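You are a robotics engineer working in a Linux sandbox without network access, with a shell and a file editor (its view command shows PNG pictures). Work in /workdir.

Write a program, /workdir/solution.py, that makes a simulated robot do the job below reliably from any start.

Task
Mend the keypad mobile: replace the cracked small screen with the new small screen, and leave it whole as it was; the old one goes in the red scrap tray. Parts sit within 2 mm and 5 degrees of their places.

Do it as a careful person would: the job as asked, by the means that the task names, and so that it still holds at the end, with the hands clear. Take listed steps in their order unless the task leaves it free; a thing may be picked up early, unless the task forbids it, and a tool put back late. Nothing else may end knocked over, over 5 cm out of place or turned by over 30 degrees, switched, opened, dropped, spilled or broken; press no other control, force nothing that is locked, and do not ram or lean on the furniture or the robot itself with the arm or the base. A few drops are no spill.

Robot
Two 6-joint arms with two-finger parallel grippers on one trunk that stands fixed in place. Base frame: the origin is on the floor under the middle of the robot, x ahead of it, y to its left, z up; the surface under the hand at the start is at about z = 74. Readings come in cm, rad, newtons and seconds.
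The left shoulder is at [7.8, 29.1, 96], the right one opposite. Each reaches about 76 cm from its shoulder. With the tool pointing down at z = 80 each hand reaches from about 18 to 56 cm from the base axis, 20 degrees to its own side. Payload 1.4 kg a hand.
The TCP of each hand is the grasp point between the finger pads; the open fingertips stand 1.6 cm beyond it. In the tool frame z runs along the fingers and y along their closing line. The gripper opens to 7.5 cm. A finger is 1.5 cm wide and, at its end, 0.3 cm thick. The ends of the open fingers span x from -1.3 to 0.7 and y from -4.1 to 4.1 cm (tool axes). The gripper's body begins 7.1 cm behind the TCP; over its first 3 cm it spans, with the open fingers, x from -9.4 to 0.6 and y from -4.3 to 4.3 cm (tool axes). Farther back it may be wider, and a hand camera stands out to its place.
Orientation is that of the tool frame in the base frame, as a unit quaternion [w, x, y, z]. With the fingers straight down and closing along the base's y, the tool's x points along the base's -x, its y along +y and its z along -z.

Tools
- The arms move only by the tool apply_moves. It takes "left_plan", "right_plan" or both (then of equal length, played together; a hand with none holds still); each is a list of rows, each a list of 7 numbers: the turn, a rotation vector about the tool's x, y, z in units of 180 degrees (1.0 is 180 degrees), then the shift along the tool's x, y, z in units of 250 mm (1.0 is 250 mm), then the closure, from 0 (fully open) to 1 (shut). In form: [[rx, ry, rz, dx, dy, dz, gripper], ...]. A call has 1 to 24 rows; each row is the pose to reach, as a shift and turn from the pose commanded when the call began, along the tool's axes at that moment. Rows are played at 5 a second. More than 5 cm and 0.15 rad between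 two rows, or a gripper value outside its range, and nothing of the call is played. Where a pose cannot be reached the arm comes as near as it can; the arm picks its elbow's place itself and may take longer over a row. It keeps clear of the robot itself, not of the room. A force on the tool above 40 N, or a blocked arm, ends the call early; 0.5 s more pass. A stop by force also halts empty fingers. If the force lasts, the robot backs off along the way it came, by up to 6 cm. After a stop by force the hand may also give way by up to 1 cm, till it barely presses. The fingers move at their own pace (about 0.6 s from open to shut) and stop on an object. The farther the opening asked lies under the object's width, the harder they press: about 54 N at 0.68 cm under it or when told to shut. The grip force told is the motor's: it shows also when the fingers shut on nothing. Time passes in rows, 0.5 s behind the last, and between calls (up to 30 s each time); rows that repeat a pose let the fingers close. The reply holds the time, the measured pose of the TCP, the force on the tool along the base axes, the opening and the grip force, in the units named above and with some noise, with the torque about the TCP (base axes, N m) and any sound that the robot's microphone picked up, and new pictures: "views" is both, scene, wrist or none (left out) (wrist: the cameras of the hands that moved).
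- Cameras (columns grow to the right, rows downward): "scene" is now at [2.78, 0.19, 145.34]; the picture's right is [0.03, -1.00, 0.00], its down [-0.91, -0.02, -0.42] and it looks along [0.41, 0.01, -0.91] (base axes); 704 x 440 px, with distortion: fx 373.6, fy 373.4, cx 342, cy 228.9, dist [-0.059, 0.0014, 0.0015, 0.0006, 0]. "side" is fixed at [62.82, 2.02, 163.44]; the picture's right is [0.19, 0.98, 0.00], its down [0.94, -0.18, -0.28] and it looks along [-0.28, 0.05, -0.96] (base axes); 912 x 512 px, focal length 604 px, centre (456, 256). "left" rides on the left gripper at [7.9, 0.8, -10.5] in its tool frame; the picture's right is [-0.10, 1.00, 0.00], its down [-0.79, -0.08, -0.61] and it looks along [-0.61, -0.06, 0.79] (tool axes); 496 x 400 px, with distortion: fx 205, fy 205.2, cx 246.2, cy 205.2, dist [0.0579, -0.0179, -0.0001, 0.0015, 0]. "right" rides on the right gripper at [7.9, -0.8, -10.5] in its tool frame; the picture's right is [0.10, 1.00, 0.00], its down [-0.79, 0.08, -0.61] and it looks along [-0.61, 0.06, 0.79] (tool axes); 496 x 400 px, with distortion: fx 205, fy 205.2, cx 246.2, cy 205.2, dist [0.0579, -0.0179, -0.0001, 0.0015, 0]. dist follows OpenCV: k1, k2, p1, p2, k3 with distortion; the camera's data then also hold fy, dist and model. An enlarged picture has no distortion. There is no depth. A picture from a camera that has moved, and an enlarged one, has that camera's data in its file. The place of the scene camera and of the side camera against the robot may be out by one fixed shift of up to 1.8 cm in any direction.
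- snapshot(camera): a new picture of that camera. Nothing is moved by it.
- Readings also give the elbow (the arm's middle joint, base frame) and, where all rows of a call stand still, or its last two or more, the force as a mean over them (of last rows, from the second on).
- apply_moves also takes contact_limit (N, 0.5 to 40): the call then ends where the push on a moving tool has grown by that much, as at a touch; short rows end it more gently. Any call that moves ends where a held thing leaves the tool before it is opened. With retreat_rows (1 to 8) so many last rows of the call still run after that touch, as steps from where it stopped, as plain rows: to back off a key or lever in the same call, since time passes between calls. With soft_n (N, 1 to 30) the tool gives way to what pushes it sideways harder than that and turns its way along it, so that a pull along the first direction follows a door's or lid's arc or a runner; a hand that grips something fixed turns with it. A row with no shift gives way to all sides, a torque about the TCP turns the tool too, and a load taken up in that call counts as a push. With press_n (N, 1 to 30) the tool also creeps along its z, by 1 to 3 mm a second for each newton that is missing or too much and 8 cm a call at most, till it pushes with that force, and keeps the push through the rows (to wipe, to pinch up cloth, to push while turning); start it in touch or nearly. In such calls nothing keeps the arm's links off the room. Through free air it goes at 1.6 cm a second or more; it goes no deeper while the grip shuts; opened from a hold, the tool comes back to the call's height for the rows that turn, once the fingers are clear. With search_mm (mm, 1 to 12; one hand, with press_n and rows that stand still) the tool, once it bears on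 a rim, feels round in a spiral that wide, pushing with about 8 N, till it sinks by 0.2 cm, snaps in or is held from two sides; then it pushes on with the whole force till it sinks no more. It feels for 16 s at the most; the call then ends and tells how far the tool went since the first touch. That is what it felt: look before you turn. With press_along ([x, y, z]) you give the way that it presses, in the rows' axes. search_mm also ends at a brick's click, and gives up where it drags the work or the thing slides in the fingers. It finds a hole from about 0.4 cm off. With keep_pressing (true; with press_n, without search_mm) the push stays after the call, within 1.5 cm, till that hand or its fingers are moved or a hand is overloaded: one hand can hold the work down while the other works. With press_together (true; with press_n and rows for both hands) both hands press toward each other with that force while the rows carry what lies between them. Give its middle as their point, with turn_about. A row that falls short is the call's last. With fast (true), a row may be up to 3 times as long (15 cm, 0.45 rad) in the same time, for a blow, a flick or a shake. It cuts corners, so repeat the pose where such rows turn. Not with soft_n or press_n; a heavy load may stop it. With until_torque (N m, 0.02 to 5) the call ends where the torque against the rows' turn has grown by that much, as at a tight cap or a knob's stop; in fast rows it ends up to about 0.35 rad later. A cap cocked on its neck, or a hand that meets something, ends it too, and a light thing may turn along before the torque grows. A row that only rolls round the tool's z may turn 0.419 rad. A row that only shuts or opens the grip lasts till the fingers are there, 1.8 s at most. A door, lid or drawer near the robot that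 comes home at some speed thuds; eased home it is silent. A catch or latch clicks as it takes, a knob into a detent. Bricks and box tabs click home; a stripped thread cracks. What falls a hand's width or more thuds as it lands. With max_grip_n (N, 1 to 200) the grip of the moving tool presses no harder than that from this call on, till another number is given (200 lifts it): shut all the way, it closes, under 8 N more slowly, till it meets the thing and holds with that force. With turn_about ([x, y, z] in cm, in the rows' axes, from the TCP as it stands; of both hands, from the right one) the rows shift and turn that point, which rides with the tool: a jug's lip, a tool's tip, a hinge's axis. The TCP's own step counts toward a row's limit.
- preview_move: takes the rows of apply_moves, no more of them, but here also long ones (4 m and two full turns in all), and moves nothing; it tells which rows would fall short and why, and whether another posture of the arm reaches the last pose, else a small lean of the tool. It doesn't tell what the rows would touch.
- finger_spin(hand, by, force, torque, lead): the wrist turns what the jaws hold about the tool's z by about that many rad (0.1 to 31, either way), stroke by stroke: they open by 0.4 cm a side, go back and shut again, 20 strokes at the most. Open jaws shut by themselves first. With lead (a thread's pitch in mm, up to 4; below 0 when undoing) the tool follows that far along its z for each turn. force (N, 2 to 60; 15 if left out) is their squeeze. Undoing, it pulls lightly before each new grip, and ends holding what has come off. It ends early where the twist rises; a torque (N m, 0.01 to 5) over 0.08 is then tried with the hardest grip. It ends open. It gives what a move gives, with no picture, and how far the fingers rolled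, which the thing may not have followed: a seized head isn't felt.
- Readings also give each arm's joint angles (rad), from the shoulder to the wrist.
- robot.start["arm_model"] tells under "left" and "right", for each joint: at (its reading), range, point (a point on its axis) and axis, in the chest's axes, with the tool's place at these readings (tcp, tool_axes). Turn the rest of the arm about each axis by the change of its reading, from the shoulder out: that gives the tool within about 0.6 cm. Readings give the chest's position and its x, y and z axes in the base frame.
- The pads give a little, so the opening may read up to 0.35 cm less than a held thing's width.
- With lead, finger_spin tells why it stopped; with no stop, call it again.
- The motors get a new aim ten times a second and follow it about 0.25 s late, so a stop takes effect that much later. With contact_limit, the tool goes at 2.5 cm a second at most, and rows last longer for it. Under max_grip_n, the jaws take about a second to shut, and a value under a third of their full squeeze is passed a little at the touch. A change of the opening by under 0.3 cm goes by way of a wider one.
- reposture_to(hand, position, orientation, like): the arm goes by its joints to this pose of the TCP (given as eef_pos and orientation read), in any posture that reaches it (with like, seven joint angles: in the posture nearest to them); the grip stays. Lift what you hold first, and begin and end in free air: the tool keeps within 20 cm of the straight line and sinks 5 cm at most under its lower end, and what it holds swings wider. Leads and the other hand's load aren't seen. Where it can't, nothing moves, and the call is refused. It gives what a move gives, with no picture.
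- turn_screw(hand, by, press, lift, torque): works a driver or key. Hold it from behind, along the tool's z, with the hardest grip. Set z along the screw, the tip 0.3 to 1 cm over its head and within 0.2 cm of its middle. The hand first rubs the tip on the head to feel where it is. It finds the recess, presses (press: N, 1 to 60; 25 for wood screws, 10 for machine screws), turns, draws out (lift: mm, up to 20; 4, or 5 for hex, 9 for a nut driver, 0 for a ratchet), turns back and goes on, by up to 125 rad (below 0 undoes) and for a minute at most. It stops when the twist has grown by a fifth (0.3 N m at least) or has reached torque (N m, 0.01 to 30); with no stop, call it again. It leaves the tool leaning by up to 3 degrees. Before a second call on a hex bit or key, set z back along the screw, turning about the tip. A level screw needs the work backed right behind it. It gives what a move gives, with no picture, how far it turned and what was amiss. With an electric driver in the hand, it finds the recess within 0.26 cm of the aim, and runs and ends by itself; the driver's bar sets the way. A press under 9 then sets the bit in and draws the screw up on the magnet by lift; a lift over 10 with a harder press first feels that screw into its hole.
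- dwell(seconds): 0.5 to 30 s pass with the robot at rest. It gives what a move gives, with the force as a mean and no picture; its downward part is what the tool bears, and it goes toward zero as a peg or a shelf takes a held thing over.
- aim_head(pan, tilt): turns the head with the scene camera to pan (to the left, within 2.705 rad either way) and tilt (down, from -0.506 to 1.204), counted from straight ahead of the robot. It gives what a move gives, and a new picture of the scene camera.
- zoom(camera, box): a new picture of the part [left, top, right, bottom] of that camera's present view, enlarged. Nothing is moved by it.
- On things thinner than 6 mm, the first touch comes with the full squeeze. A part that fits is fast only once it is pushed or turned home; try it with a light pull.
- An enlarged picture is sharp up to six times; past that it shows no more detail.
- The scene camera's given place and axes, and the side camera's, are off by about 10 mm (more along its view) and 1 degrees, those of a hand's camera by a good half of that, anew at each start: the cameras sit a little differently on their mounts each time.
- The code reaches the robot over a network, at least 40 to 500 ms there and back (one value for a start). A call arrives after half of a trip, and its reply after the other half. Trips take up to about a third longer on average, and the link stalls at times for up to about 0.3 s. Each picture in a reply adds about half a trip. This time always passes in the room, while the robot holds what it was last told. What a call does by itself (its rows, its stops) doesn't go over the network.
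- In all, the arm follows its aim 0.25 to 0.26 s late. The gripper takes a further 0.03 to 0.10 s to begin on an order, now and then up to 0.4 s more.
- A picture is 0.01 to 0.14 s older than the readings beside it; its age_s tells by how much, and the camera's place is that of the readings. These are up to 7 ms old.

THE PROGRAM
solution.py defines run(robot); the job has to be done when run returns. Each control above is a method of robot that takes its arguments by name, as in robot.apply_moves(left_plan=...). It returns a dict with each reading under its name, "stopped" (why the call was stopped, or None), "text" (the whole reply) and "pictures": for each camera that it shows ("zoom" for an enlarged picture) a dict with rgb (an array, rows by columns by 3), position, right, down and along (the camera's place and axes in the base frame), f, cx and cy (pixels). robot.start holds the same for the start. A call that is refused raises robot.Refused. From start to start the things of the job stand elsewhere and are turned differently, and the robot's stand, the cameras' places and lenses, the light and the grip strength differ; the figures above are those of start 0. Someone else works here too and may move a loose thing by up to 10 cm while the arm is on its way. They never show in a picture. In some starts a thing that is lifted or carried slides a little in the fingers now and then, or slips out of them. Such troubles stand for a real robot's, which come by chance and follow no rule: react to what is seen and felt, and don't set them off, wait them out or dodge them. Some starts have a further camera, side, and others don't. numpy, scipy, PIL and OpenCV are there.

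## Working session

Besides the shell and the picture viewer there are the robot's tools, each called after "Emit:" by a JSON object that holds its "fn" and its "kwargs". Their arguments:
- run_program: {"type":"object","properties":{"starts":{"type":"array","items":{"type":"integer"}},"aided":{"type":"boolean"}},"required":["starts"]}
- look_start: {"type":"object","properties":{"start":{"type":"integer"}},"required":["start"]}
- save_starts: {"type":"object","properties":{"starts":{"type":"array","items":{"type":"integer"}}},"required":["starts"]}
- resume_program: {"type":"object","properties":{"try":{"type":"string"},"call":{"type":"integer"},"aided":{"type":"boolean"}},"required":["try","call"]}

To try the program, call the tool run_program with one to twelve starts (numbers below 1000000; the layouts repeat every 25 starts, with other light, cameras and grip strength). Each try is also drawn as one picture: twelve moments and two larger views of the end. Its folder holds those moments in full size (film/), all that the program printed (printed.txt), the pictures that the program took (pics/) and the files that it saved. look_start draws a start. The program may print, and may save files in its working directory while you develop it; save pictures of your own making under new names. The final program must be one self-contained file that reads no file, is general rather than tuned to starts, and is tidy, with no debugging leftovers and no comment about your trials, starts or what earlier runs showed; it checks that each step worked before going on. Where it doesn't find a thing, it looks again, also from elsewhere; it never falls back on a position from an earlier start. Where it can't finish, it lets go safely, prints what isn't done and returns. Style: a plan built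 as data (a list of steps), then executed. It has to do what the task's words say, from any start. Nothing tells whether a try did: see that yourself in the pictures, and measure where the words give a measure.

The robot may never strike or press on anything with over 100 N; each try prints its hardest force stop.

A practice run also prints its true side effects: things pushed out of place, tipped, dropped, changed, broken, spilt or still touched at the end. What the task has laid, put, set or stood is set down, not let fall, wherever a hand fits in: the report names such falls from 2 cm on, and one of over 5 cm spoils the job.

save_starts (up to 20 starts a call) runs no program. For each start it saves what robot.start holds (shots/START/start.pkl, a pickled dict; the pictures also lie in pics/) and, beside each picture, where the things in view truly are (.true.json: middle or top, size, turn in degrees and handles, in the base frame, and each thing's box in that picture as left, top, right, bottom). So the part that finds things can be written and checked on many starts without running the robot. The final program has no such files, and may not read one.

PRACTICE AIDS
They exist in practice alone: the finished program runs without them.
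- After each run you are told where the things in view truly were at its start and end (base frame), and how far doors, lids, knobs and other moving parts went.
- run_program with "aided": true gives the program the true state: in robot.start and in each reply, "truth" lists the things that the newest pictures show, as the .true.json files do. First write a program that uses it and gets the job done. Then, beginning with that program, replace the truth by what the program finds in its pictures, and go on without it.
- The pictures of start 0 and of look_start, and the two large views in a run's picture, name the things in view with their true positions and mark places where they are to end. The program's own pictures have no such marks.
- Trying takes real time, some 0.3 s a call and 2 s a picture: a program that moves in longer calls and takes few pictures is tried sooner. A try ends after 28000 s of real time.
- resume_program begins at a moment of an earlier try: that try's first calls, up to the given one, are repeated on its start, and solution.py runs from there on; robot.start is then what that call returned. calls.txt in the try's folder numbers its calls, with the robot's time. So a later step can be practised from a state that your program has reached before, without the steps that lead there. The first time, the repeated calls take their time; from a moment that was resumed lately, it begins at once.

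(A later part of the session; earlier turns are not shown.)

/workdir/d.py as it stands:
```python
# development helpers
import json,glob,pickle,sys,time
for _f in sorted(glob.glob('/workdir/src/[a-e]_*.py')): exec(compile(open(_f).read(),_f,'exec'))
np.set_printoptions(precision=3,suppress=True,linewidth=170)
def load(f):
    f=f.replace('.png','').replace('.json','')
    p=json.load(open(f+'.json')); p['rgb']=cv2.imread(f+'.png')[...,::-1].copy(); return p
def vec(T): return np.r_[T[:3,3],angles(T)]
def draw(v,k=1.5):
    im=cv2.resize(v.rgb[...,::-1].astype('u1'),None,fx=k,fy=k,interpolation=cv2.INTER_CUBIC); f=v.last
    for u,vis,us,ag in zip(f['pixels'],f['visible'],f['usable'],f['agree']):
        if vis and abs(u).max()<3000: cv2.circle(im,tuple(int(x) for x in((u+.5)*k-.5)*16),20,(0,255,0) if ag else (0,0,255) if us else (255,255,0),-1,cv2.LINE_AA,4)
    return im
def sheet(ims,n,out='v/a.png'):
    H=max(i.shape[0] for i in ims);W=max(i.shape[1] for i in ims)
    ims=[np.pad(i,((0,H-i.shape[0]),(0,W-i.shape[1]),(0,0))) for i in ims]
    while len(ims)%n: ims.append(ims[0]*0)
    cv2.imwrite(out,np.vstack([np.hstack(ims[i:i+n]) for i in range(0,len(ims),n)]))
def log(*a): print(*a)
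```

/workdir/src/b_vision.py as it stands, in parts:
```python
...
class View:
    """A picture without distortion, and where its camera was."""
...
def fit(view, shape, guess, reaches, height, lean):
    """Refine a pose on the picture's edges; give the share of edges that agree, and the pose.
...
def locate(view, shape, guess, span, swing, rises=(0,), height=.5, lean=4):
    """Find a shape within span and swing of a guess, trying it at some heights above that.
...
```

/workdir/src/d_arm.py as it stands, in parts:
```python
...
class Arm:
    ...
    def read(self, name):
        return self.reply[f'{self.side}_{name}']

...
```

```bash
            if total == np.inf:
                break
        return total

    def best_place(self, arm, hold, start, places, limit=np.inf):
        """The easiest of some (cost, place), if it costs less than a limit."""
        best = limit, None
        for cost, place in sorted(places, key=lambda option: option[0]):
            if cost >= best[0]:
                break
            cost += self.effort(arm, hold, start, place)
            if cost < best[0]:
                best = cost, place
        return best

    def route(self, part, start, goal):
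        """The easiest grip that takes a part from start to one of a goal's places; or None."""
        best = np.inf, None
        for arm in self.arms:
            places = list(goal(part, arm))
            for pitch, flip in product((0, 7, -7, 14, -14, 21, -21, 28), (0, 180)):
                grip = Grip(arm, flip, pitch)
                cost = abs(pitch) / 1.5 + flip / 90 + 3 * (not arm.calibrated)
                if cost < best[0]:
                    cost += self.effort(arm, grip.on(part), start, start)
                if cost < best[0]:
                    more, place = self.best_place(arm, grip.on(part), start, places, best[0] - cost)
                    if place is not None:
                        best = cost + more, grip
        return best[1]

    def relay(self, goal):
        """As a goal: places on the bench from which another grip takes a part to this goal."""
        def places(part, arm):
            return [(cost, spot) for cost, spot in list(self.bench_for(part, arm))[::10]
                    if self.route(part, spot, goal)]
        return places

    # ------------------------------------------------------------ handling

    def see(self, part, span, swing, rises=(-.15, 0, .15)):
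        """Look at a part with the working hand; True if it is about where it was."""
        guess = self.places[part]
        view = self.arm.view(part.shape.surroundings(guess, span + (swing > 30) * 2))
        share, seen = seek(view, part.shape, guess, span, swing, rises)
        if span > 1:
            share, seen = seek(view, part.shape, seen, .4, 4, (-.3, 0, .3))
        log('  see', part.name, share, vec(inv(guess) @ seen))
        found = share > FOUND
        if found and part.shape is SCREEN and span > 4:
            found = cracked(view, seen) == (part is OLD_SCREEN)
        if found:
            self.places[part] = seen
        return found

    def approach(self, part, grip):
        """Bring the hand high over a part and see it; True if it lies as the grip expects."""
        arm, expected = grip.arm, self.places[part]
        arm.rise()
        arm.jump(arm.above(expected @ grip.on(part)))
        arm.set_gap(part.size[1] + 1.3)
        if part in self.untouched:
            self.align(self.holder_view(3), 1.8)
            return True
        self.places[part] = levelled(expected)
        if not (self.see(part, 3, 12, (-.8, 0, .8)) or self.see(part, 12, 180, (-.8, .8))):
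            self.search_part(part)
            return False
        return (apart(self.places[part], expected) < 2.5
                and abs(heading(inv(expected) @ self.places[part])) < 8)

    def take(self, part, grip):
        """Lower the open fingers round a part, grip it and lift it."""
        arm, hold, width = grip.arm, grip.on(part), part.size[1]
        seated = self.in_seat(part, self.places[part], .45)
        if seated:
            flipped = abs(heading(inv(self.holder) @ self.places[part])) > 90
            self.places[part] = self.holder @ part.seat @ turn(z=180 * flipped)
        arm.move(raised(self.places[part], 2.6) @ hold, pace=2)
        for height in (part.size[2] + .5, 0):
            if seated:
                self.align(self.holder_view(), 1)
            elif not self.see(part, 1, 5):
                raise Trouble(f'the {part.name} is no longer under the hand')
            arm.settle(raised(self.places[part], height) @ hold, .15 if height else .06)
        for _ in range(3):
            arm.set_gap(0, 6, max_grip_n=part.squeeze)
            spare = arm.read('opening') - width
            log('  shut', spare, vec(inv(self.places[part] @ hold) @ arm.tool))
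            if -.35 < spare < .12:
                break
            arm.set_gap(width + 1.3)
            if not seated:
                raise Trouble(f'the fingers missed the {part.name}')
            hold = raised(hold, .08 * np.sign(spare))
            arm.settle(self.places[part] @ hold, .06)
        else:
            raise Trouble(f'the fingers get no hold of the {part.name}')
        self.part, self.held = part, inv(arm.tool) @ self.places[part]
        self.untouched.discard(part)
        arm.move(raised(arm.aim, 2.2), pace=.3)
        self.check_hold()

    def holding(self):
        return self.part is not None and abs(self.arm.read('opening') - self.part.size[1]) < .45

    def check_hold(self, view=None):
        """See how the part lies in the fingers."""
        part, arm = self.part, self.arm
        if not self.holding():
            raise Trouble(f'the {part.name} has left the fingers')
        guess = arm.tool @ self.held
        view = view or arm.view(part.shape.surroundings(guess, 1))
        share, seen = seek(view, part.shape, guess, .3, 2, (-.12, 0, .12), .3)
        if share < .85:
            tries = [seek(view, part.shape, guess @ turn(y=slant), 1.2, 5, (-.3, 0, .3), .5, 6)
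                     for slant in (0, -8, 8)]
            share, seen = max([(share + .05, seen), *tries], key=lambda result: result[0])
        log('  held', part.name, share, vec(inv(guess) @ seen))
        if share < .6:
            raise Trouble(f'the {part.name} does not lie right in the fingers')
        self.held = inv(arm.tool) @ seen
        view.block(carried(seen, part.corners))

    def carry(self, goal):
        """Carry the held part low over the bench to the best of a goal's places."""
        arm, hold = self.arm, inv(self.held)
        here = arm.aim @ self.held
        _, place = self.best_place(arm, hold, here, goal(self.part, arm))
        if place is None:
            raise Trouble(f'there is no place in reach for the {self.part.name}')
        log('  carry', vec(place))
        arm.move(at_height(here, CARRY + .2) @ hold, at_height(place, CARRY) @ hold, pace=1.2)
        return place

    def let_go(self):
        """Open the fingers where the part rests, and draw the hand up."""
        arm, part = self.arm, self.part
        self.places[part] = arm.tool @ self.held
        arm.set_gap(part.size[1] + .9, 4)
        self.part = None
        arm.move(raised(arm.aim, 1.5), pace=.4)
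        arm.move(raised(arm.aim, 2.5), pace=1.5)

    def set_down(self, place):
        """Lower the held part till it bears on something, and let go."""
        arm, target = self.arm, place @ inv(self.held)
        arm.move(raised(target, 1.8), pace=.6)
        heights = [arm.tool[2, 3]]
        for height in np.arange(1.5, -3, -.3):
            arm.move(raised(target, height))
            heights.append(arm.tool[2, 3])
            if len(heights) > 2 and heights[-3] - heights[-1] < .2:
                log('  touch', height, np.array(heights) - target[2, 3], arm.read('force'))
                arm.move(raised(target, height + .4))
                self.let_go()
                return
        raise Trouble(f'the {self.part.name} finds nothing to rest on')

    def put_on_bench(self, goal):
        part = self.part
        place = self.carry(goal)
        self.check_hold()
        self.set_down(place)
        self.places[part] = levelled(self.places[part])
        if not self.see(part, 1.5, 8, (-.4, 0, .4)):
            raise Trouble(f'the {part.name} does not lie where it was put')

    def see_tray(self):
        """Look for the tray with the working hand; gives how far it was from its last place."""
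        for span, swing in ((2.5, 8), (12, 90)):
            view = self.arm.view(TRAY.surroundings(self.tray, span))
            if self.part:
                view.block(carried(self.arm.tool @ self.held, self.part.corners))
            share, seen = seek(view, TRAY, self.tray, span, swing, (-.6, .6), .6, 2)
            log('  tray', share, vec(inv(self.tray) @ seen))
            if share > .6:
                before, self.tray = self.tray, levelled(seen)
                return apart(before, self.tray)
        self.tray = None
        raise Trouble("the scrap tray does not show in the hand's picture")

    def put_in_tray(self, goal):
        part = self.part
        self.carry(goal)
        for _ in range(4):
            moved = self.see_tray()
            place = self.carry(goal)
            if moved < 1.5:
                break
        self.check_hold()
        self.set_down(place)
        self.see_tray()
        self.places[part] = at_height(levelled(self.places[part]), self.tray[2, 3] + .4)
        if not self.see(part, 2, 15, (-.4, 0, .4)):
            self.search_part(part)
        if not self.in_tray(self.places[part]):
            raise Trouble(f'the {part.name} is not in the tray')

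    def push_home(self, seat):
        """Ease the held part down into its seat; True once it is there."""
        arm, part = self.arm, self.part
        arm.heard = ''
        for depth in (.35, .9, 1.6) if part.clicks else (.1, .45):
            arm.ease(raised(seat, -depth) @ inv(self.held))
            error = inv(seat) @ arm.tool @ self.held
            log('  pushed', depth, vec(error))
            if part.clicks and any(sound in arm.heard for sound in ('snap', 'click')):
                return True
            if not part.clicks and error[2, 3] < .1 and norm(error[:2, 3]) < .18:
                return True
        return False

    def put_in_seat(self, goal):
        arm, part = self.arm, self.part
        seat = self.carry(goal)
        for attempt in range(4):
            view = arm.view(np.r_[carried(self.holder, box(12.5, 8.6, 1, 3)),
                                  part.shape.surroundings(arm.tool @ self.held, .6)])
            self.check_hold(view)
            self.align(view, 1.8)
            arm.settle(raised(seat, .9) @ inv(self.held), .2)
            view = self.holder_view()
            view.block(carried(arm.tool @ self.held, part.corners))
            self.align(view)
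            arm.settle(raised(seat, .6) @ inv(self.held))
            if self.push_home(seat):
                break
            arm.move(raised(seat, 2.2) @ inv(self.held), pace=.4)
        else:
            raise Trouble(f'the {part.name} does not go home')
        arm.move(raised(seat, -.1) @ inv(self.held))
        self.let_go()
        view = self.holder_view()
        self.align(view)
        share, seen = seek(view, part.shape, seat, .4, 4, (0,), .05, 1)
        log('  seated', share, vec(inv(seat) @ seen))
        if share < FOUND or not self.in_seat(part, seen, .2):
            raise Trouble(f'the {part.name} does not sit right')
        self.places[part] = seen

    def bring(self, part, where):
        """Take a part from wherever it is to the 'bench', the 'tray' or its 'seat'."""
        goal, put = {'bench': (self.bench_for, self.put_on_bench),
                     'tray': (self.tray_for, self.put_in_tray),
                     'seat': (self.seat_for, self.put_in_seat)}[where]
        self.clear_view()
        self.clearance = bare_bench(self.head_view(carried(shift(42, 0, BENCH), box(52, 72, 0, 0))),
                                    self.holder)
        if self.tray is None:
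            self.tray = self.search('scrap tray', TRAY, self.holder, 22)
        for _ in range(8):
            way, action = goal, put
            grip = self.route(part, self.places[part], way)
            if grip is None:
                way, action = self.relay(goal), self.put_on_bench
                grip = self.route(part, self.places[part], way)
            if grip is None:
                raise Trouble(f'the {part.name} or its place is out of reach')
            log('grip', part.name, grip.arm.side, grip.flip, grip.pitch, way is goal)
            self.engage(grip.arm)
            if not grip.arm.calibrated:
                self.calibrate(grip)
            elif self.approach(part, grip):
                self.take(part, grip)
                action(way)
                if way is goal:
                    return
        raise Trouble(f'the {part.name} does not stay put')

    def recover(self):
        """After trouble: lay a held part on the bench, open the hand and draw it up."""
        arm, part = self.arm, self.part
        if arm is None:
            return
        if self.holding():
            arm.move(raised(arm.aim, max(CARRY - (arm.aim @ self.held)[2, 3], 0)), pace=.5)
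            self.set_down(self.carry(self.bench_for))
        elif part is not None:
            self.places[part] = at_height(levelled(arm.tool @ self.held), BENCH + .8)
            self.part = None
        arm.rise()
        arm.set_gap(OPEN)


PLAN = [
    ('find the mobile, the tray and the new screen', Job.survey, ()),
    ('take off the front cover', Job.bring, (COVER, 'bench')),
    ('take off the screen clip', Job.bring, (CLIP, 'bench')),
    ('put the cracked screen in the scrap tray', Job.bring, (OLD_SCREEN, 'tray')),
    ('put in the new screen', Job.bring, (NEW_SCREEN, 'seat')),
    ('click on the screen clip', Job.bring, (CLIP, 'seat')),
    ('click on the front cover', Job.bring, (COVER, 'seat')),
]


def attempt(job, action, arguments, tries):
    """Do one step, starting it over after trouble; True once it has worked."""
    for _ in range(tries):
        try:
            action(job, *arguments)
            return True
        except (Trouble, job.robot.Refused) as trouble:
            print('Trouble:', trouble)
            log('TROUBLE', trouble)
            if action is not Job.recover:
                attempt(job, Job.recover, (), 3)
    return False


def run(robot):
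    job = Job(robot)
    for done, (name, action, arguments) in enumerate(PLAN):
        log('====', name)
        if not attempt(job, action, arguments, 6):
            print('Not done:', '; '.join(step[0] for step in PLAN[done:]))
            break
    attempt(job, Job.clear_view, (), 2)
E
cat > logdev.py <<'E'
import pickle as _pk, time as _tm
np.set_printoptions(precision=2,suppress=True,linewidth=200)
_LOG=[]; _N=[0]
def vec(T): return np.r_[T[:3,3],angles(T)]
def log(*a):
    if not _LOG: _LOG.append(open('log.txt','w'))
    print(' '.join(' '.join(str(round(float(x),2) if isinstance(x,(float,np.floating)) else x).split()) for x in a),file=_LOG[0],flush=True)
def dump(name,**k):
    _N[0]+=1; _pk.dump(k,open(f'{_N[0]:03d}_{name}.pkl','wb'))
def seek(view,shape,guess,*a,**k):
    t=_tm.process_time(); r=locate(view,shape,guess,*a,**k)
    name=[n for n,v in globals().items() if v is shape][0]
    dump(name,jpg=cv2.imencode('.png',view.rgb.astype('u1'))[1],f=view.focal,c=view.centre,pose=view.pose,blocked=cv2.imencode('.png',view.blocked)[1],guess=guess,a=a,k=k,r=r,t=_tm.process_time()-t); _LOG and _LOG[0].write(f'#{_N[0]} '); return r
E
cat > make.py <<'E'
import glob,re,sys
s=''.join(open(f).read() for f in sorted(glob.glob('/workdir/src/[a-e]_*.py')))
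mode=sys.argv[1] if len(sys.argv)>1 else 'dev'
if mode=='final':
    s=''.join(l for l in s.splitlines(True) if '#DEV' not in l and not re.match(r'\s*(log|dump)\(',l))
    s=re.sub(r'\bseek\(','locate(',s)
else:
    s+=open('/workdir/logdev.py').read()
    for extra in sys.argv[2:]: s+=open(extra).read()
open('/workdir/solution.py','w').write(s); compile(s,'s','exec')
E
cat > exp.py <<'E'
def run(robot):
    job=Job(robot); job.survey()
    job.clearance=bare_bench(job.head_view(carried(shift(42,0,BENCH),box(52,72,0,0))),job.holder)
    for part,goal in((COVER,job.bench_for),(CLIP,job.bench_for),(OLD_SCREEN,job.tray_for),(NEW_SCREEN,job.seat_for)):
        t=_tm.time(); g=job.route(part,job.places[part],goal)
        log(part.name,g and (g.arm.side,g.flip,g.pitch,vec(job.best_place(g.arm,g.on(part),job.places[part],goal(part,g.arm))[1]).round(1).tolist()),_tm.time()-t)
E
python3 make.py dev exp.py
```

```text
(no output)
```

Emit:
{"fn": "run_program", "kwargs": {"starts": [0,7]}}

```text
start 0: the program crashed; ended at 71 s after 38 calls; force stops 0; side effects: none; picture: runs/013_start0/film.png
truly, at the start (base frame, cm): keypad middle [36.6, 7.6, 76.2], turned -45.0 degrees; new small screen middle [20.9, 10.1, 75.2], turned -41.0 degrees; front cover middle [38.4, 9.4, 76.0], turned -45.0 degrees; cracked small screen middle [40.2, 11.2, 76.0], turned -45.0 degrees; scrap top [47.6, 0.2, 74.4], turned -45.0 degrees; parts mat middle [26.7, 16.7, 74.5], turned -41.0 degrees; charging port board middle [19.3, 27.8, 75.2], turned -48.0 degrees; earpiece middle [15.6, 24.1, 75.2], turned -42.0 degrees; fingerprint sensor plate middle [23.0, 31.5, 75.0], turned -47.0 degrees; red scrap tray middle [47.6, 0.2, 75.1], turned -45.0 degrees; small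 main board middle [26.8, 35.3, 75.2], turned -43.0 degrees; parts mat middle [16.5, 30.6, 74.5], turned -45.0 degrees; twin camera middle [14.6, 34.7, 75.3], turned -49.0 degrees; compact battery middle [19.9, 39.9, 75.3], turned -47.0 degrees; leaflet middle [63.7, 30.4, 87.3], turned -41.0 degrees
truly, at the end (base frame, cm): keypad middle [36.6, 7.6, 76.2], turned -45.0 degrees; new small screen middle [20.9, 10.1, 75.2], turned -41.0 degrees; front cover middle [38.4, 9.4, 76.0], turned -45.0 degrees; cracked small screen middle [40.2, 11.2, 76.0], turned -45.0 degrees; scrap top [47.6, 0.2, 74.4], turned -45.0 degrees; small main board middle [26.8, 35.3, 75.2], turned -43.0 degrees; compact battery middle [19.9, 39.9, 75.3], turned -47.0 degrees; fingerprint sensor plate middle [23.0, 31.5, 75.0], turned -47.0 degrees; charging port board middle [19.3, 27.8, 75.2], turned -48.0 degrees; twin camera middle [14.6, 34.7, 75.3], turned -49.0 degrees; parts mat middle [16.5, 30.6, 74.5], turned -45.0 degrees; leaflet middle [25.9, 64.1, 87.3], turned -45.0 degrees; parts mat middle [26.7, 16.7, 74.5], turned -41.0 degrees; red scrap tray middle [47.6, 0.2, 75.1], turned -45.0 degrees
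Traceback (most recent call last):
  File "solution.py", line 1191, in run
    job=Job(robot); job.survey()
                    ~~~~~~~~~~^^
  File "solution.py", line 771, in survey
    self.search_part(NEW_SCREEN)
    ~~~~~~~~~~~~~~~~^^^^^^^^^^^^
  File "solution.py", line 761, in search_part
    self.places[part] = self.search(part.name, part.shape,
                        ~~~~~~~~~~~^^^^^^^^^^^^^^^^^^^^^^^
  File "solution.py", line 734, in search
    arm = self.lookout(patch) if by_hand else None
          ~~~~~~~~~~~~^^^^^^^
  File "solution.py", line 722, in lookout
    arm.jump(target)
    ~~~~~~~~^^^^^^^^
  File "solution.py", line 537, in jump
    self.take_in(reply, order)
    ~~~~~~~~~~~~^^^^^^^^^^^^^^
  File "solution.py", line 555, in take_in
    raise Trouble(reply['stopped'])
<run_path>.Trouble: stopped (right hand): the arm was blocked; the commanded pose is now the measured one

start 7: the program ran to its end; ended at 102 s after 47 calls; force stops 0; side effects: none; picture: runs/013_start7/film.png
truly, at the start (base frame, cm): keypad middle [46.2, -5.5, 76.2], turned -90.0 degrees; new small screen middle [34.0, 7.3, 75.2], turned -85.0 degrees; front cover middle [48.8, -5.5, 76.0], turned -90.0 degrees; cracked small screen middle [51.4, -5.5, 76.0], turned -90.0 degrees; scrap top [48.8, -18.5, 74.4], turned -90.0 degrees; parts mat middle [42.7, 8.1, 74.5], turned -85.0 degrees; vibration motor middle [38.1, 21.0, 75.2], turned -93.0 degrees; red scrap tray middle [48.8, -18.5, 75.1], turned -90.0 degrees; earpiece middle [43.1, 21.0, 75.2], turned -87.0 degrees; charging port board middle [48.3, 21.0, 75.2], turned -93.0 degrees; slotted speaker mesh middle [38.7, 29.2, 75.1], turned -90.0 degrees; loudspeaker middle [44.3,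 29.2, 75.2], turned -87.0 degrees; parts mat middle [48.3, 25.0, 74.5], turned -90.0 degrees; fingerprint sensor plate middle [53.5, 21.0, 75.0], turned -92.0 degrees; twin camera middle [49.9, 29.2, 75.3], turned -94.0 degrees; small main board middle [58.9, 21.0, 75.2], turned -88.0 degrees
truly, at the end (base frame, cm): keypad middle [46.2, -5.5, 76.2], turned -90.0 degrees; new small screen middle [34.0, 7.3, 75.2], turned -85.0 degrees; front cover middle [48.8, -5.5, 76.0], turned -90.0 degrees; cracked small screen middle [51.4, -5.5, 76.0], turned -90.0 degrees; scrap top [48.8, -18.5, 74.4], turned -90.0 degrees; vibration motor middle [38.1, 21.0, 75.2], turned -93.0 degrees; earpiece middle [43.1, 21.0, 75.2], turned -87.0 degrees; parts mat middle [42.7, 8.1, 74.5], turned -85.0 degrees; slotted speaker mesh middle [38.7, 29.2, 75.1], turned -90.0 degrees; charging port board middle [48.3, 21.0, 75.2], turned -93.0 degrees; loudspeaker middle [44.3, 29.2, 75.2], turned -87.0 degrees; parts mat middle [48.3, 25.0, 74.5], turned -90.0 degrees; twin camera middle [49.9, 29.2, 75.3], turned -94.0 degrees; fingerprint sensor plate middle [53.5, 21.0, 75.0], turned -92.0 degrees; small main board middle [58.9, 21.0, 75.2], turned -88.0 degrees; compact battery middle [57.3, 29.2, 75.3], turned -92.0 degrees
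```

```bash
cd /workdir && for r in runs/01[34]_*; do cat $r/log.txt; tail -5 $r/printed.txt; done
```

```text
search mobile head 0.89 [39.32 10.41 74.24 -0.61 -0.99 44.48]
#2 search mobile head 0.91 [39.05 10.31 74.69 -0.53 -0.63 44.54]
#3 search scrap tray head 0.96 [ 49.15 1.06 73.66 -1.06 0.63 -135.24]
#4 search scrap tray head 0.93 [ 49.22 1.02 73.43 0.5 0.67 -135.21]
#5 search new screen head 0.25 [33.15 9.2 73.97 -0.09 0.34 44.64]
#6 search new screen head 0.72 [21.79 11.45 73.8 -0.07 0.78 48.41]
#7 search new screen head 0.72 [21.84 11.48 73.54 0.37 0.23 48.51]
#8 search new screen head 0.31 [ 31.42 -16.54 73.99 -0.01 0.07 -135.51]
#9 search new screen head 0.24 [ 27.87 37.65 73.96 -0.03 0.45 132.92]
#10 search new screen head 0.26 [73.01 18.01 74. 0.12 -0.4 43.6 ]
#11 search new screen head 0.19 [ 28.62 -13.68 74. -0.03 -0.01 -135.25]
#12 search new screen head 0.37 [ 22.27 41.81 74.01 0.09 0.09 -136.99]
#13 search new screen head 0.37 [ 22.24 41.81 74.07 0.35 0.47 -137.38]
#14 search new screen head 0.2 [49.06 -4.28 74. -0.03 0.02 42.3 ]
#15 search new screen head 0.16 [ 52.33 39.93 73.99 -0.45 0.31 -58.08]
#16 search new screen head 0.02 [ 45.54 -25.08 73.99 0.01 -0. 44.66]
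#17 search new screen head 0.11 [ 5.58 -41.57 74.01 -0.05 0.09 65.4 ]
#18 search new screen head 0.26 [ 54.42 -34.08 73.99 0.03 -0.03 44.58]
#19 search new screen hand 0.33 [ 32.88 8.98 73.99 -0.07 0.26 -133.35]
#20 search new screen hand 0.37 [ 43.52 -0.54 73.98 0.02 0.05 -46.5 ]
#21 search new screen hand 0.2 [ 43.51 -0.47 73.97 -0.24 0.41 -45.49]
#22 search new screen hand 0.27 [ 51.02 36.07 73.98 -0.54 0.08 -58.41]
#23 search new screen hand 0.37 [ 62.51 39.63 74.05 1.74 0.05 -155.4 ]
#24 search new screen hand 0.16 [ 61.29 38.5 75.05 -0.49 0.08 -151.03]
#25 search new screen hand 0.36 [ 29.7 -38.99 74.97 0.37 0.48 134.33]
#26 search new screen hand 0.25 [ 29.75 -38.65 75.95 0.49 -0.11 134.83]
    self.take_in(reply, order)
    ~~~~~~~~~~~~^^^^^^^^^^^^^^
  File "solution.py", line 555, in take_in
    raise Trouble(reply['stopped'])
<run_path>.Trouble: stopped (right hand): the arm was blocked; the commanded pose is now the measured one
search mobile head 0.73 [51.34 -5.87 74.15 -0.23 -0.36 0.43]
#2 search mobile head 0.85 [50.98 -5.88 74.6 -0.22 -0.7 0.36]
#3 search scrap tray head 0.61 [ 51.86 -19.13 73.79 2.82 0.69 179.71]
#4 search scrap tray head 0.93 [ 52.1 -19.31 73.33 -0.45 0.54 0.05]
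#5 search new screen head 0.32 [ 46.59 -2.42 73.97 0.99 -0.02 178.63]
#6 search new screen head 0.17 [36.73 6.3 74.01 -0.04 -0.11 6.17]
#7 search new screen head 0.28 [ 57.27 -22.24 74.01 0.02 0.05 90.31]
#8 search new screen head 0.25 [62.09 21.53 74.02 -0.51 -0.57 93. ]
#9 search new screen head 0.35 [ 77.4 -13.19 73.91 0.79 0.65 160.67]
#10 search new screen head 0.19 [ 26.71 -28.19 74. -0.03 0.03 -89.17]
#11 search new screen head 0.78 [36.62 6.95 74.06 0.02 0.75 5.57]
#12 search new screen head 0.52 [36.62 6.92 74.04 -0.04 1.05 5.72]
#13 search new screen head 0.23 [ 73.41 -29.23 73.98 -0.2 0.34 -15.61]
#14 search new screen head 0.24 [62.09 21.52 74.02 -0.21 -0.47 93.07]
#15 search new screen head 0.0 [ -5.02 -17.88 74. -0. -0. -180. ]
#16 search new screen head 0.41 [ 61.39 30.65 74. 0.04 0.39 178.06]
#17 search new screen head 0.39 [ 61.41 30.56 74. -0.44 0.42 178.54]
#18 search new screen head 0.07 [ 7.89 -39.11 73.99 -0.01 0.02 -108.22]
#19 search new screen head 0.0 [ -5.02 4.12 74. -0. -0. -180. ]
#20 search new screen head 0.13 [ 39.43 29.59 74.02 -0.06 0.21 179.64]
#21 search new screen head 0.42 [ 61.23 30.54 74.08 -3.18 0.53 177.98]
#22 search new screen head 0.39 [ 61.34 30.53 74.08 -0.34 0.44 178.55]
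#23 search new screen head 0.1 [ 7.82 41.61 74. -0.02 0.04 -69.9 ]
#24 search new screen hand 0.33 [ 46.27 -4.9 75. 0.41 0. -88.33]
#25 search new screen hand 0.45 [33.11 3.79 75.02 0.44 0.25 1.98]
#26 search new screen hand 0.14 [32.59 3.47 75.85 -0.72 -1.22 1.91]
#27 search new screen hand 0.32 [ 44.73 -21.07 73.98 -0.02 0.03 2.76]
#28 search new screen hand 0.48 [59.61 21.94 73.96 0.08 0.87 85.44]
#29 search new screen hand 0.3 [59.66 22.11 73.84 -0.73 -0.79 86.33]
#30 search new screen hand 0.32 [ 25.59 -31.31 74.01 -0.04 0.3 92.37]
#31 search new screen hand 0.69 [33.9 7.9 74.09 1.12 -0.01 3.1 ]
#32 search new screen hand 1.0 [33.96 7.87 74.11 2.11 1.05 2.42]
cracks 0.0
front cover ('right', 0, 14, [37.0, -6.0, 74.0, 0.0, 0.0, 0.4]) 3.09
screen clip ('right', 0, 14, [40.0, -6.0, 74.0, 0.0, 0.0, 0.4]) 3.21
cracked screen ('right', 0, 14, [50.3, -20.0, 73.7, 0.0, 0.0, 0.4]) 0.48
new screen ('right', 0, 14, [53.6, -5.9, 75.8, 0.0, 0.0, 0.4]) 0.53
```

```bash
cd /workdir && cat >> d.py <<'E'
def rec(f):
    d=pickle.load(open(f,'rb')); v=View.__new__(View); v.rgb=cv2.imdecode(d['jpg'],1).astype('f4'); v.focal=d['f']; v.centre=d['c']; v.pose=d['pose']; v.blocked=cv2.imdecode(d['blocked'],0)
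    return v,globals()[f.split('/')[-1][4:-4]],d
def pk(run,n): return glob.glob(f'/workdir/runs/{run}*/{n:03d}_*.pkl')[0]
def showrec(f,k=1.,redo=False):
    v,sh,d=rec(f); r=locate(v,sh,d['guess'],*d['a'],**d['k']) if redo else d['r']
    q,T=fit(v,sh,r[1],(.05,),.01,.01); im=draw(v,k); cv2.putText(im,f.split('/')[-2][4:]+' '+f.split('/')[-1][:-4]+f' {r[0]:.2f}',(3,14),0,.5,(0,255,255),1); return im
E
cat > sr.py <<'E'
exec(open('/workdir/d.py').read())
n,k=int(sys.argv[1]),float(sys.argv[2])
sheet([showrec(pk(a.split(':')[0],int(i)),k) for a in sys.argv[3:] for i in a.split(':')[1].split(',')],n)
E
python3 sr.py 3 .9 013_start0:2,4,7 013_start7:2,6,12; tail -4 runs/013_start0/calls.txt
```

```text
35 65.1 s reposture_to
36 65.3 s zoom
37 68.3 s zoom
38 70.9 s reposture_to
```

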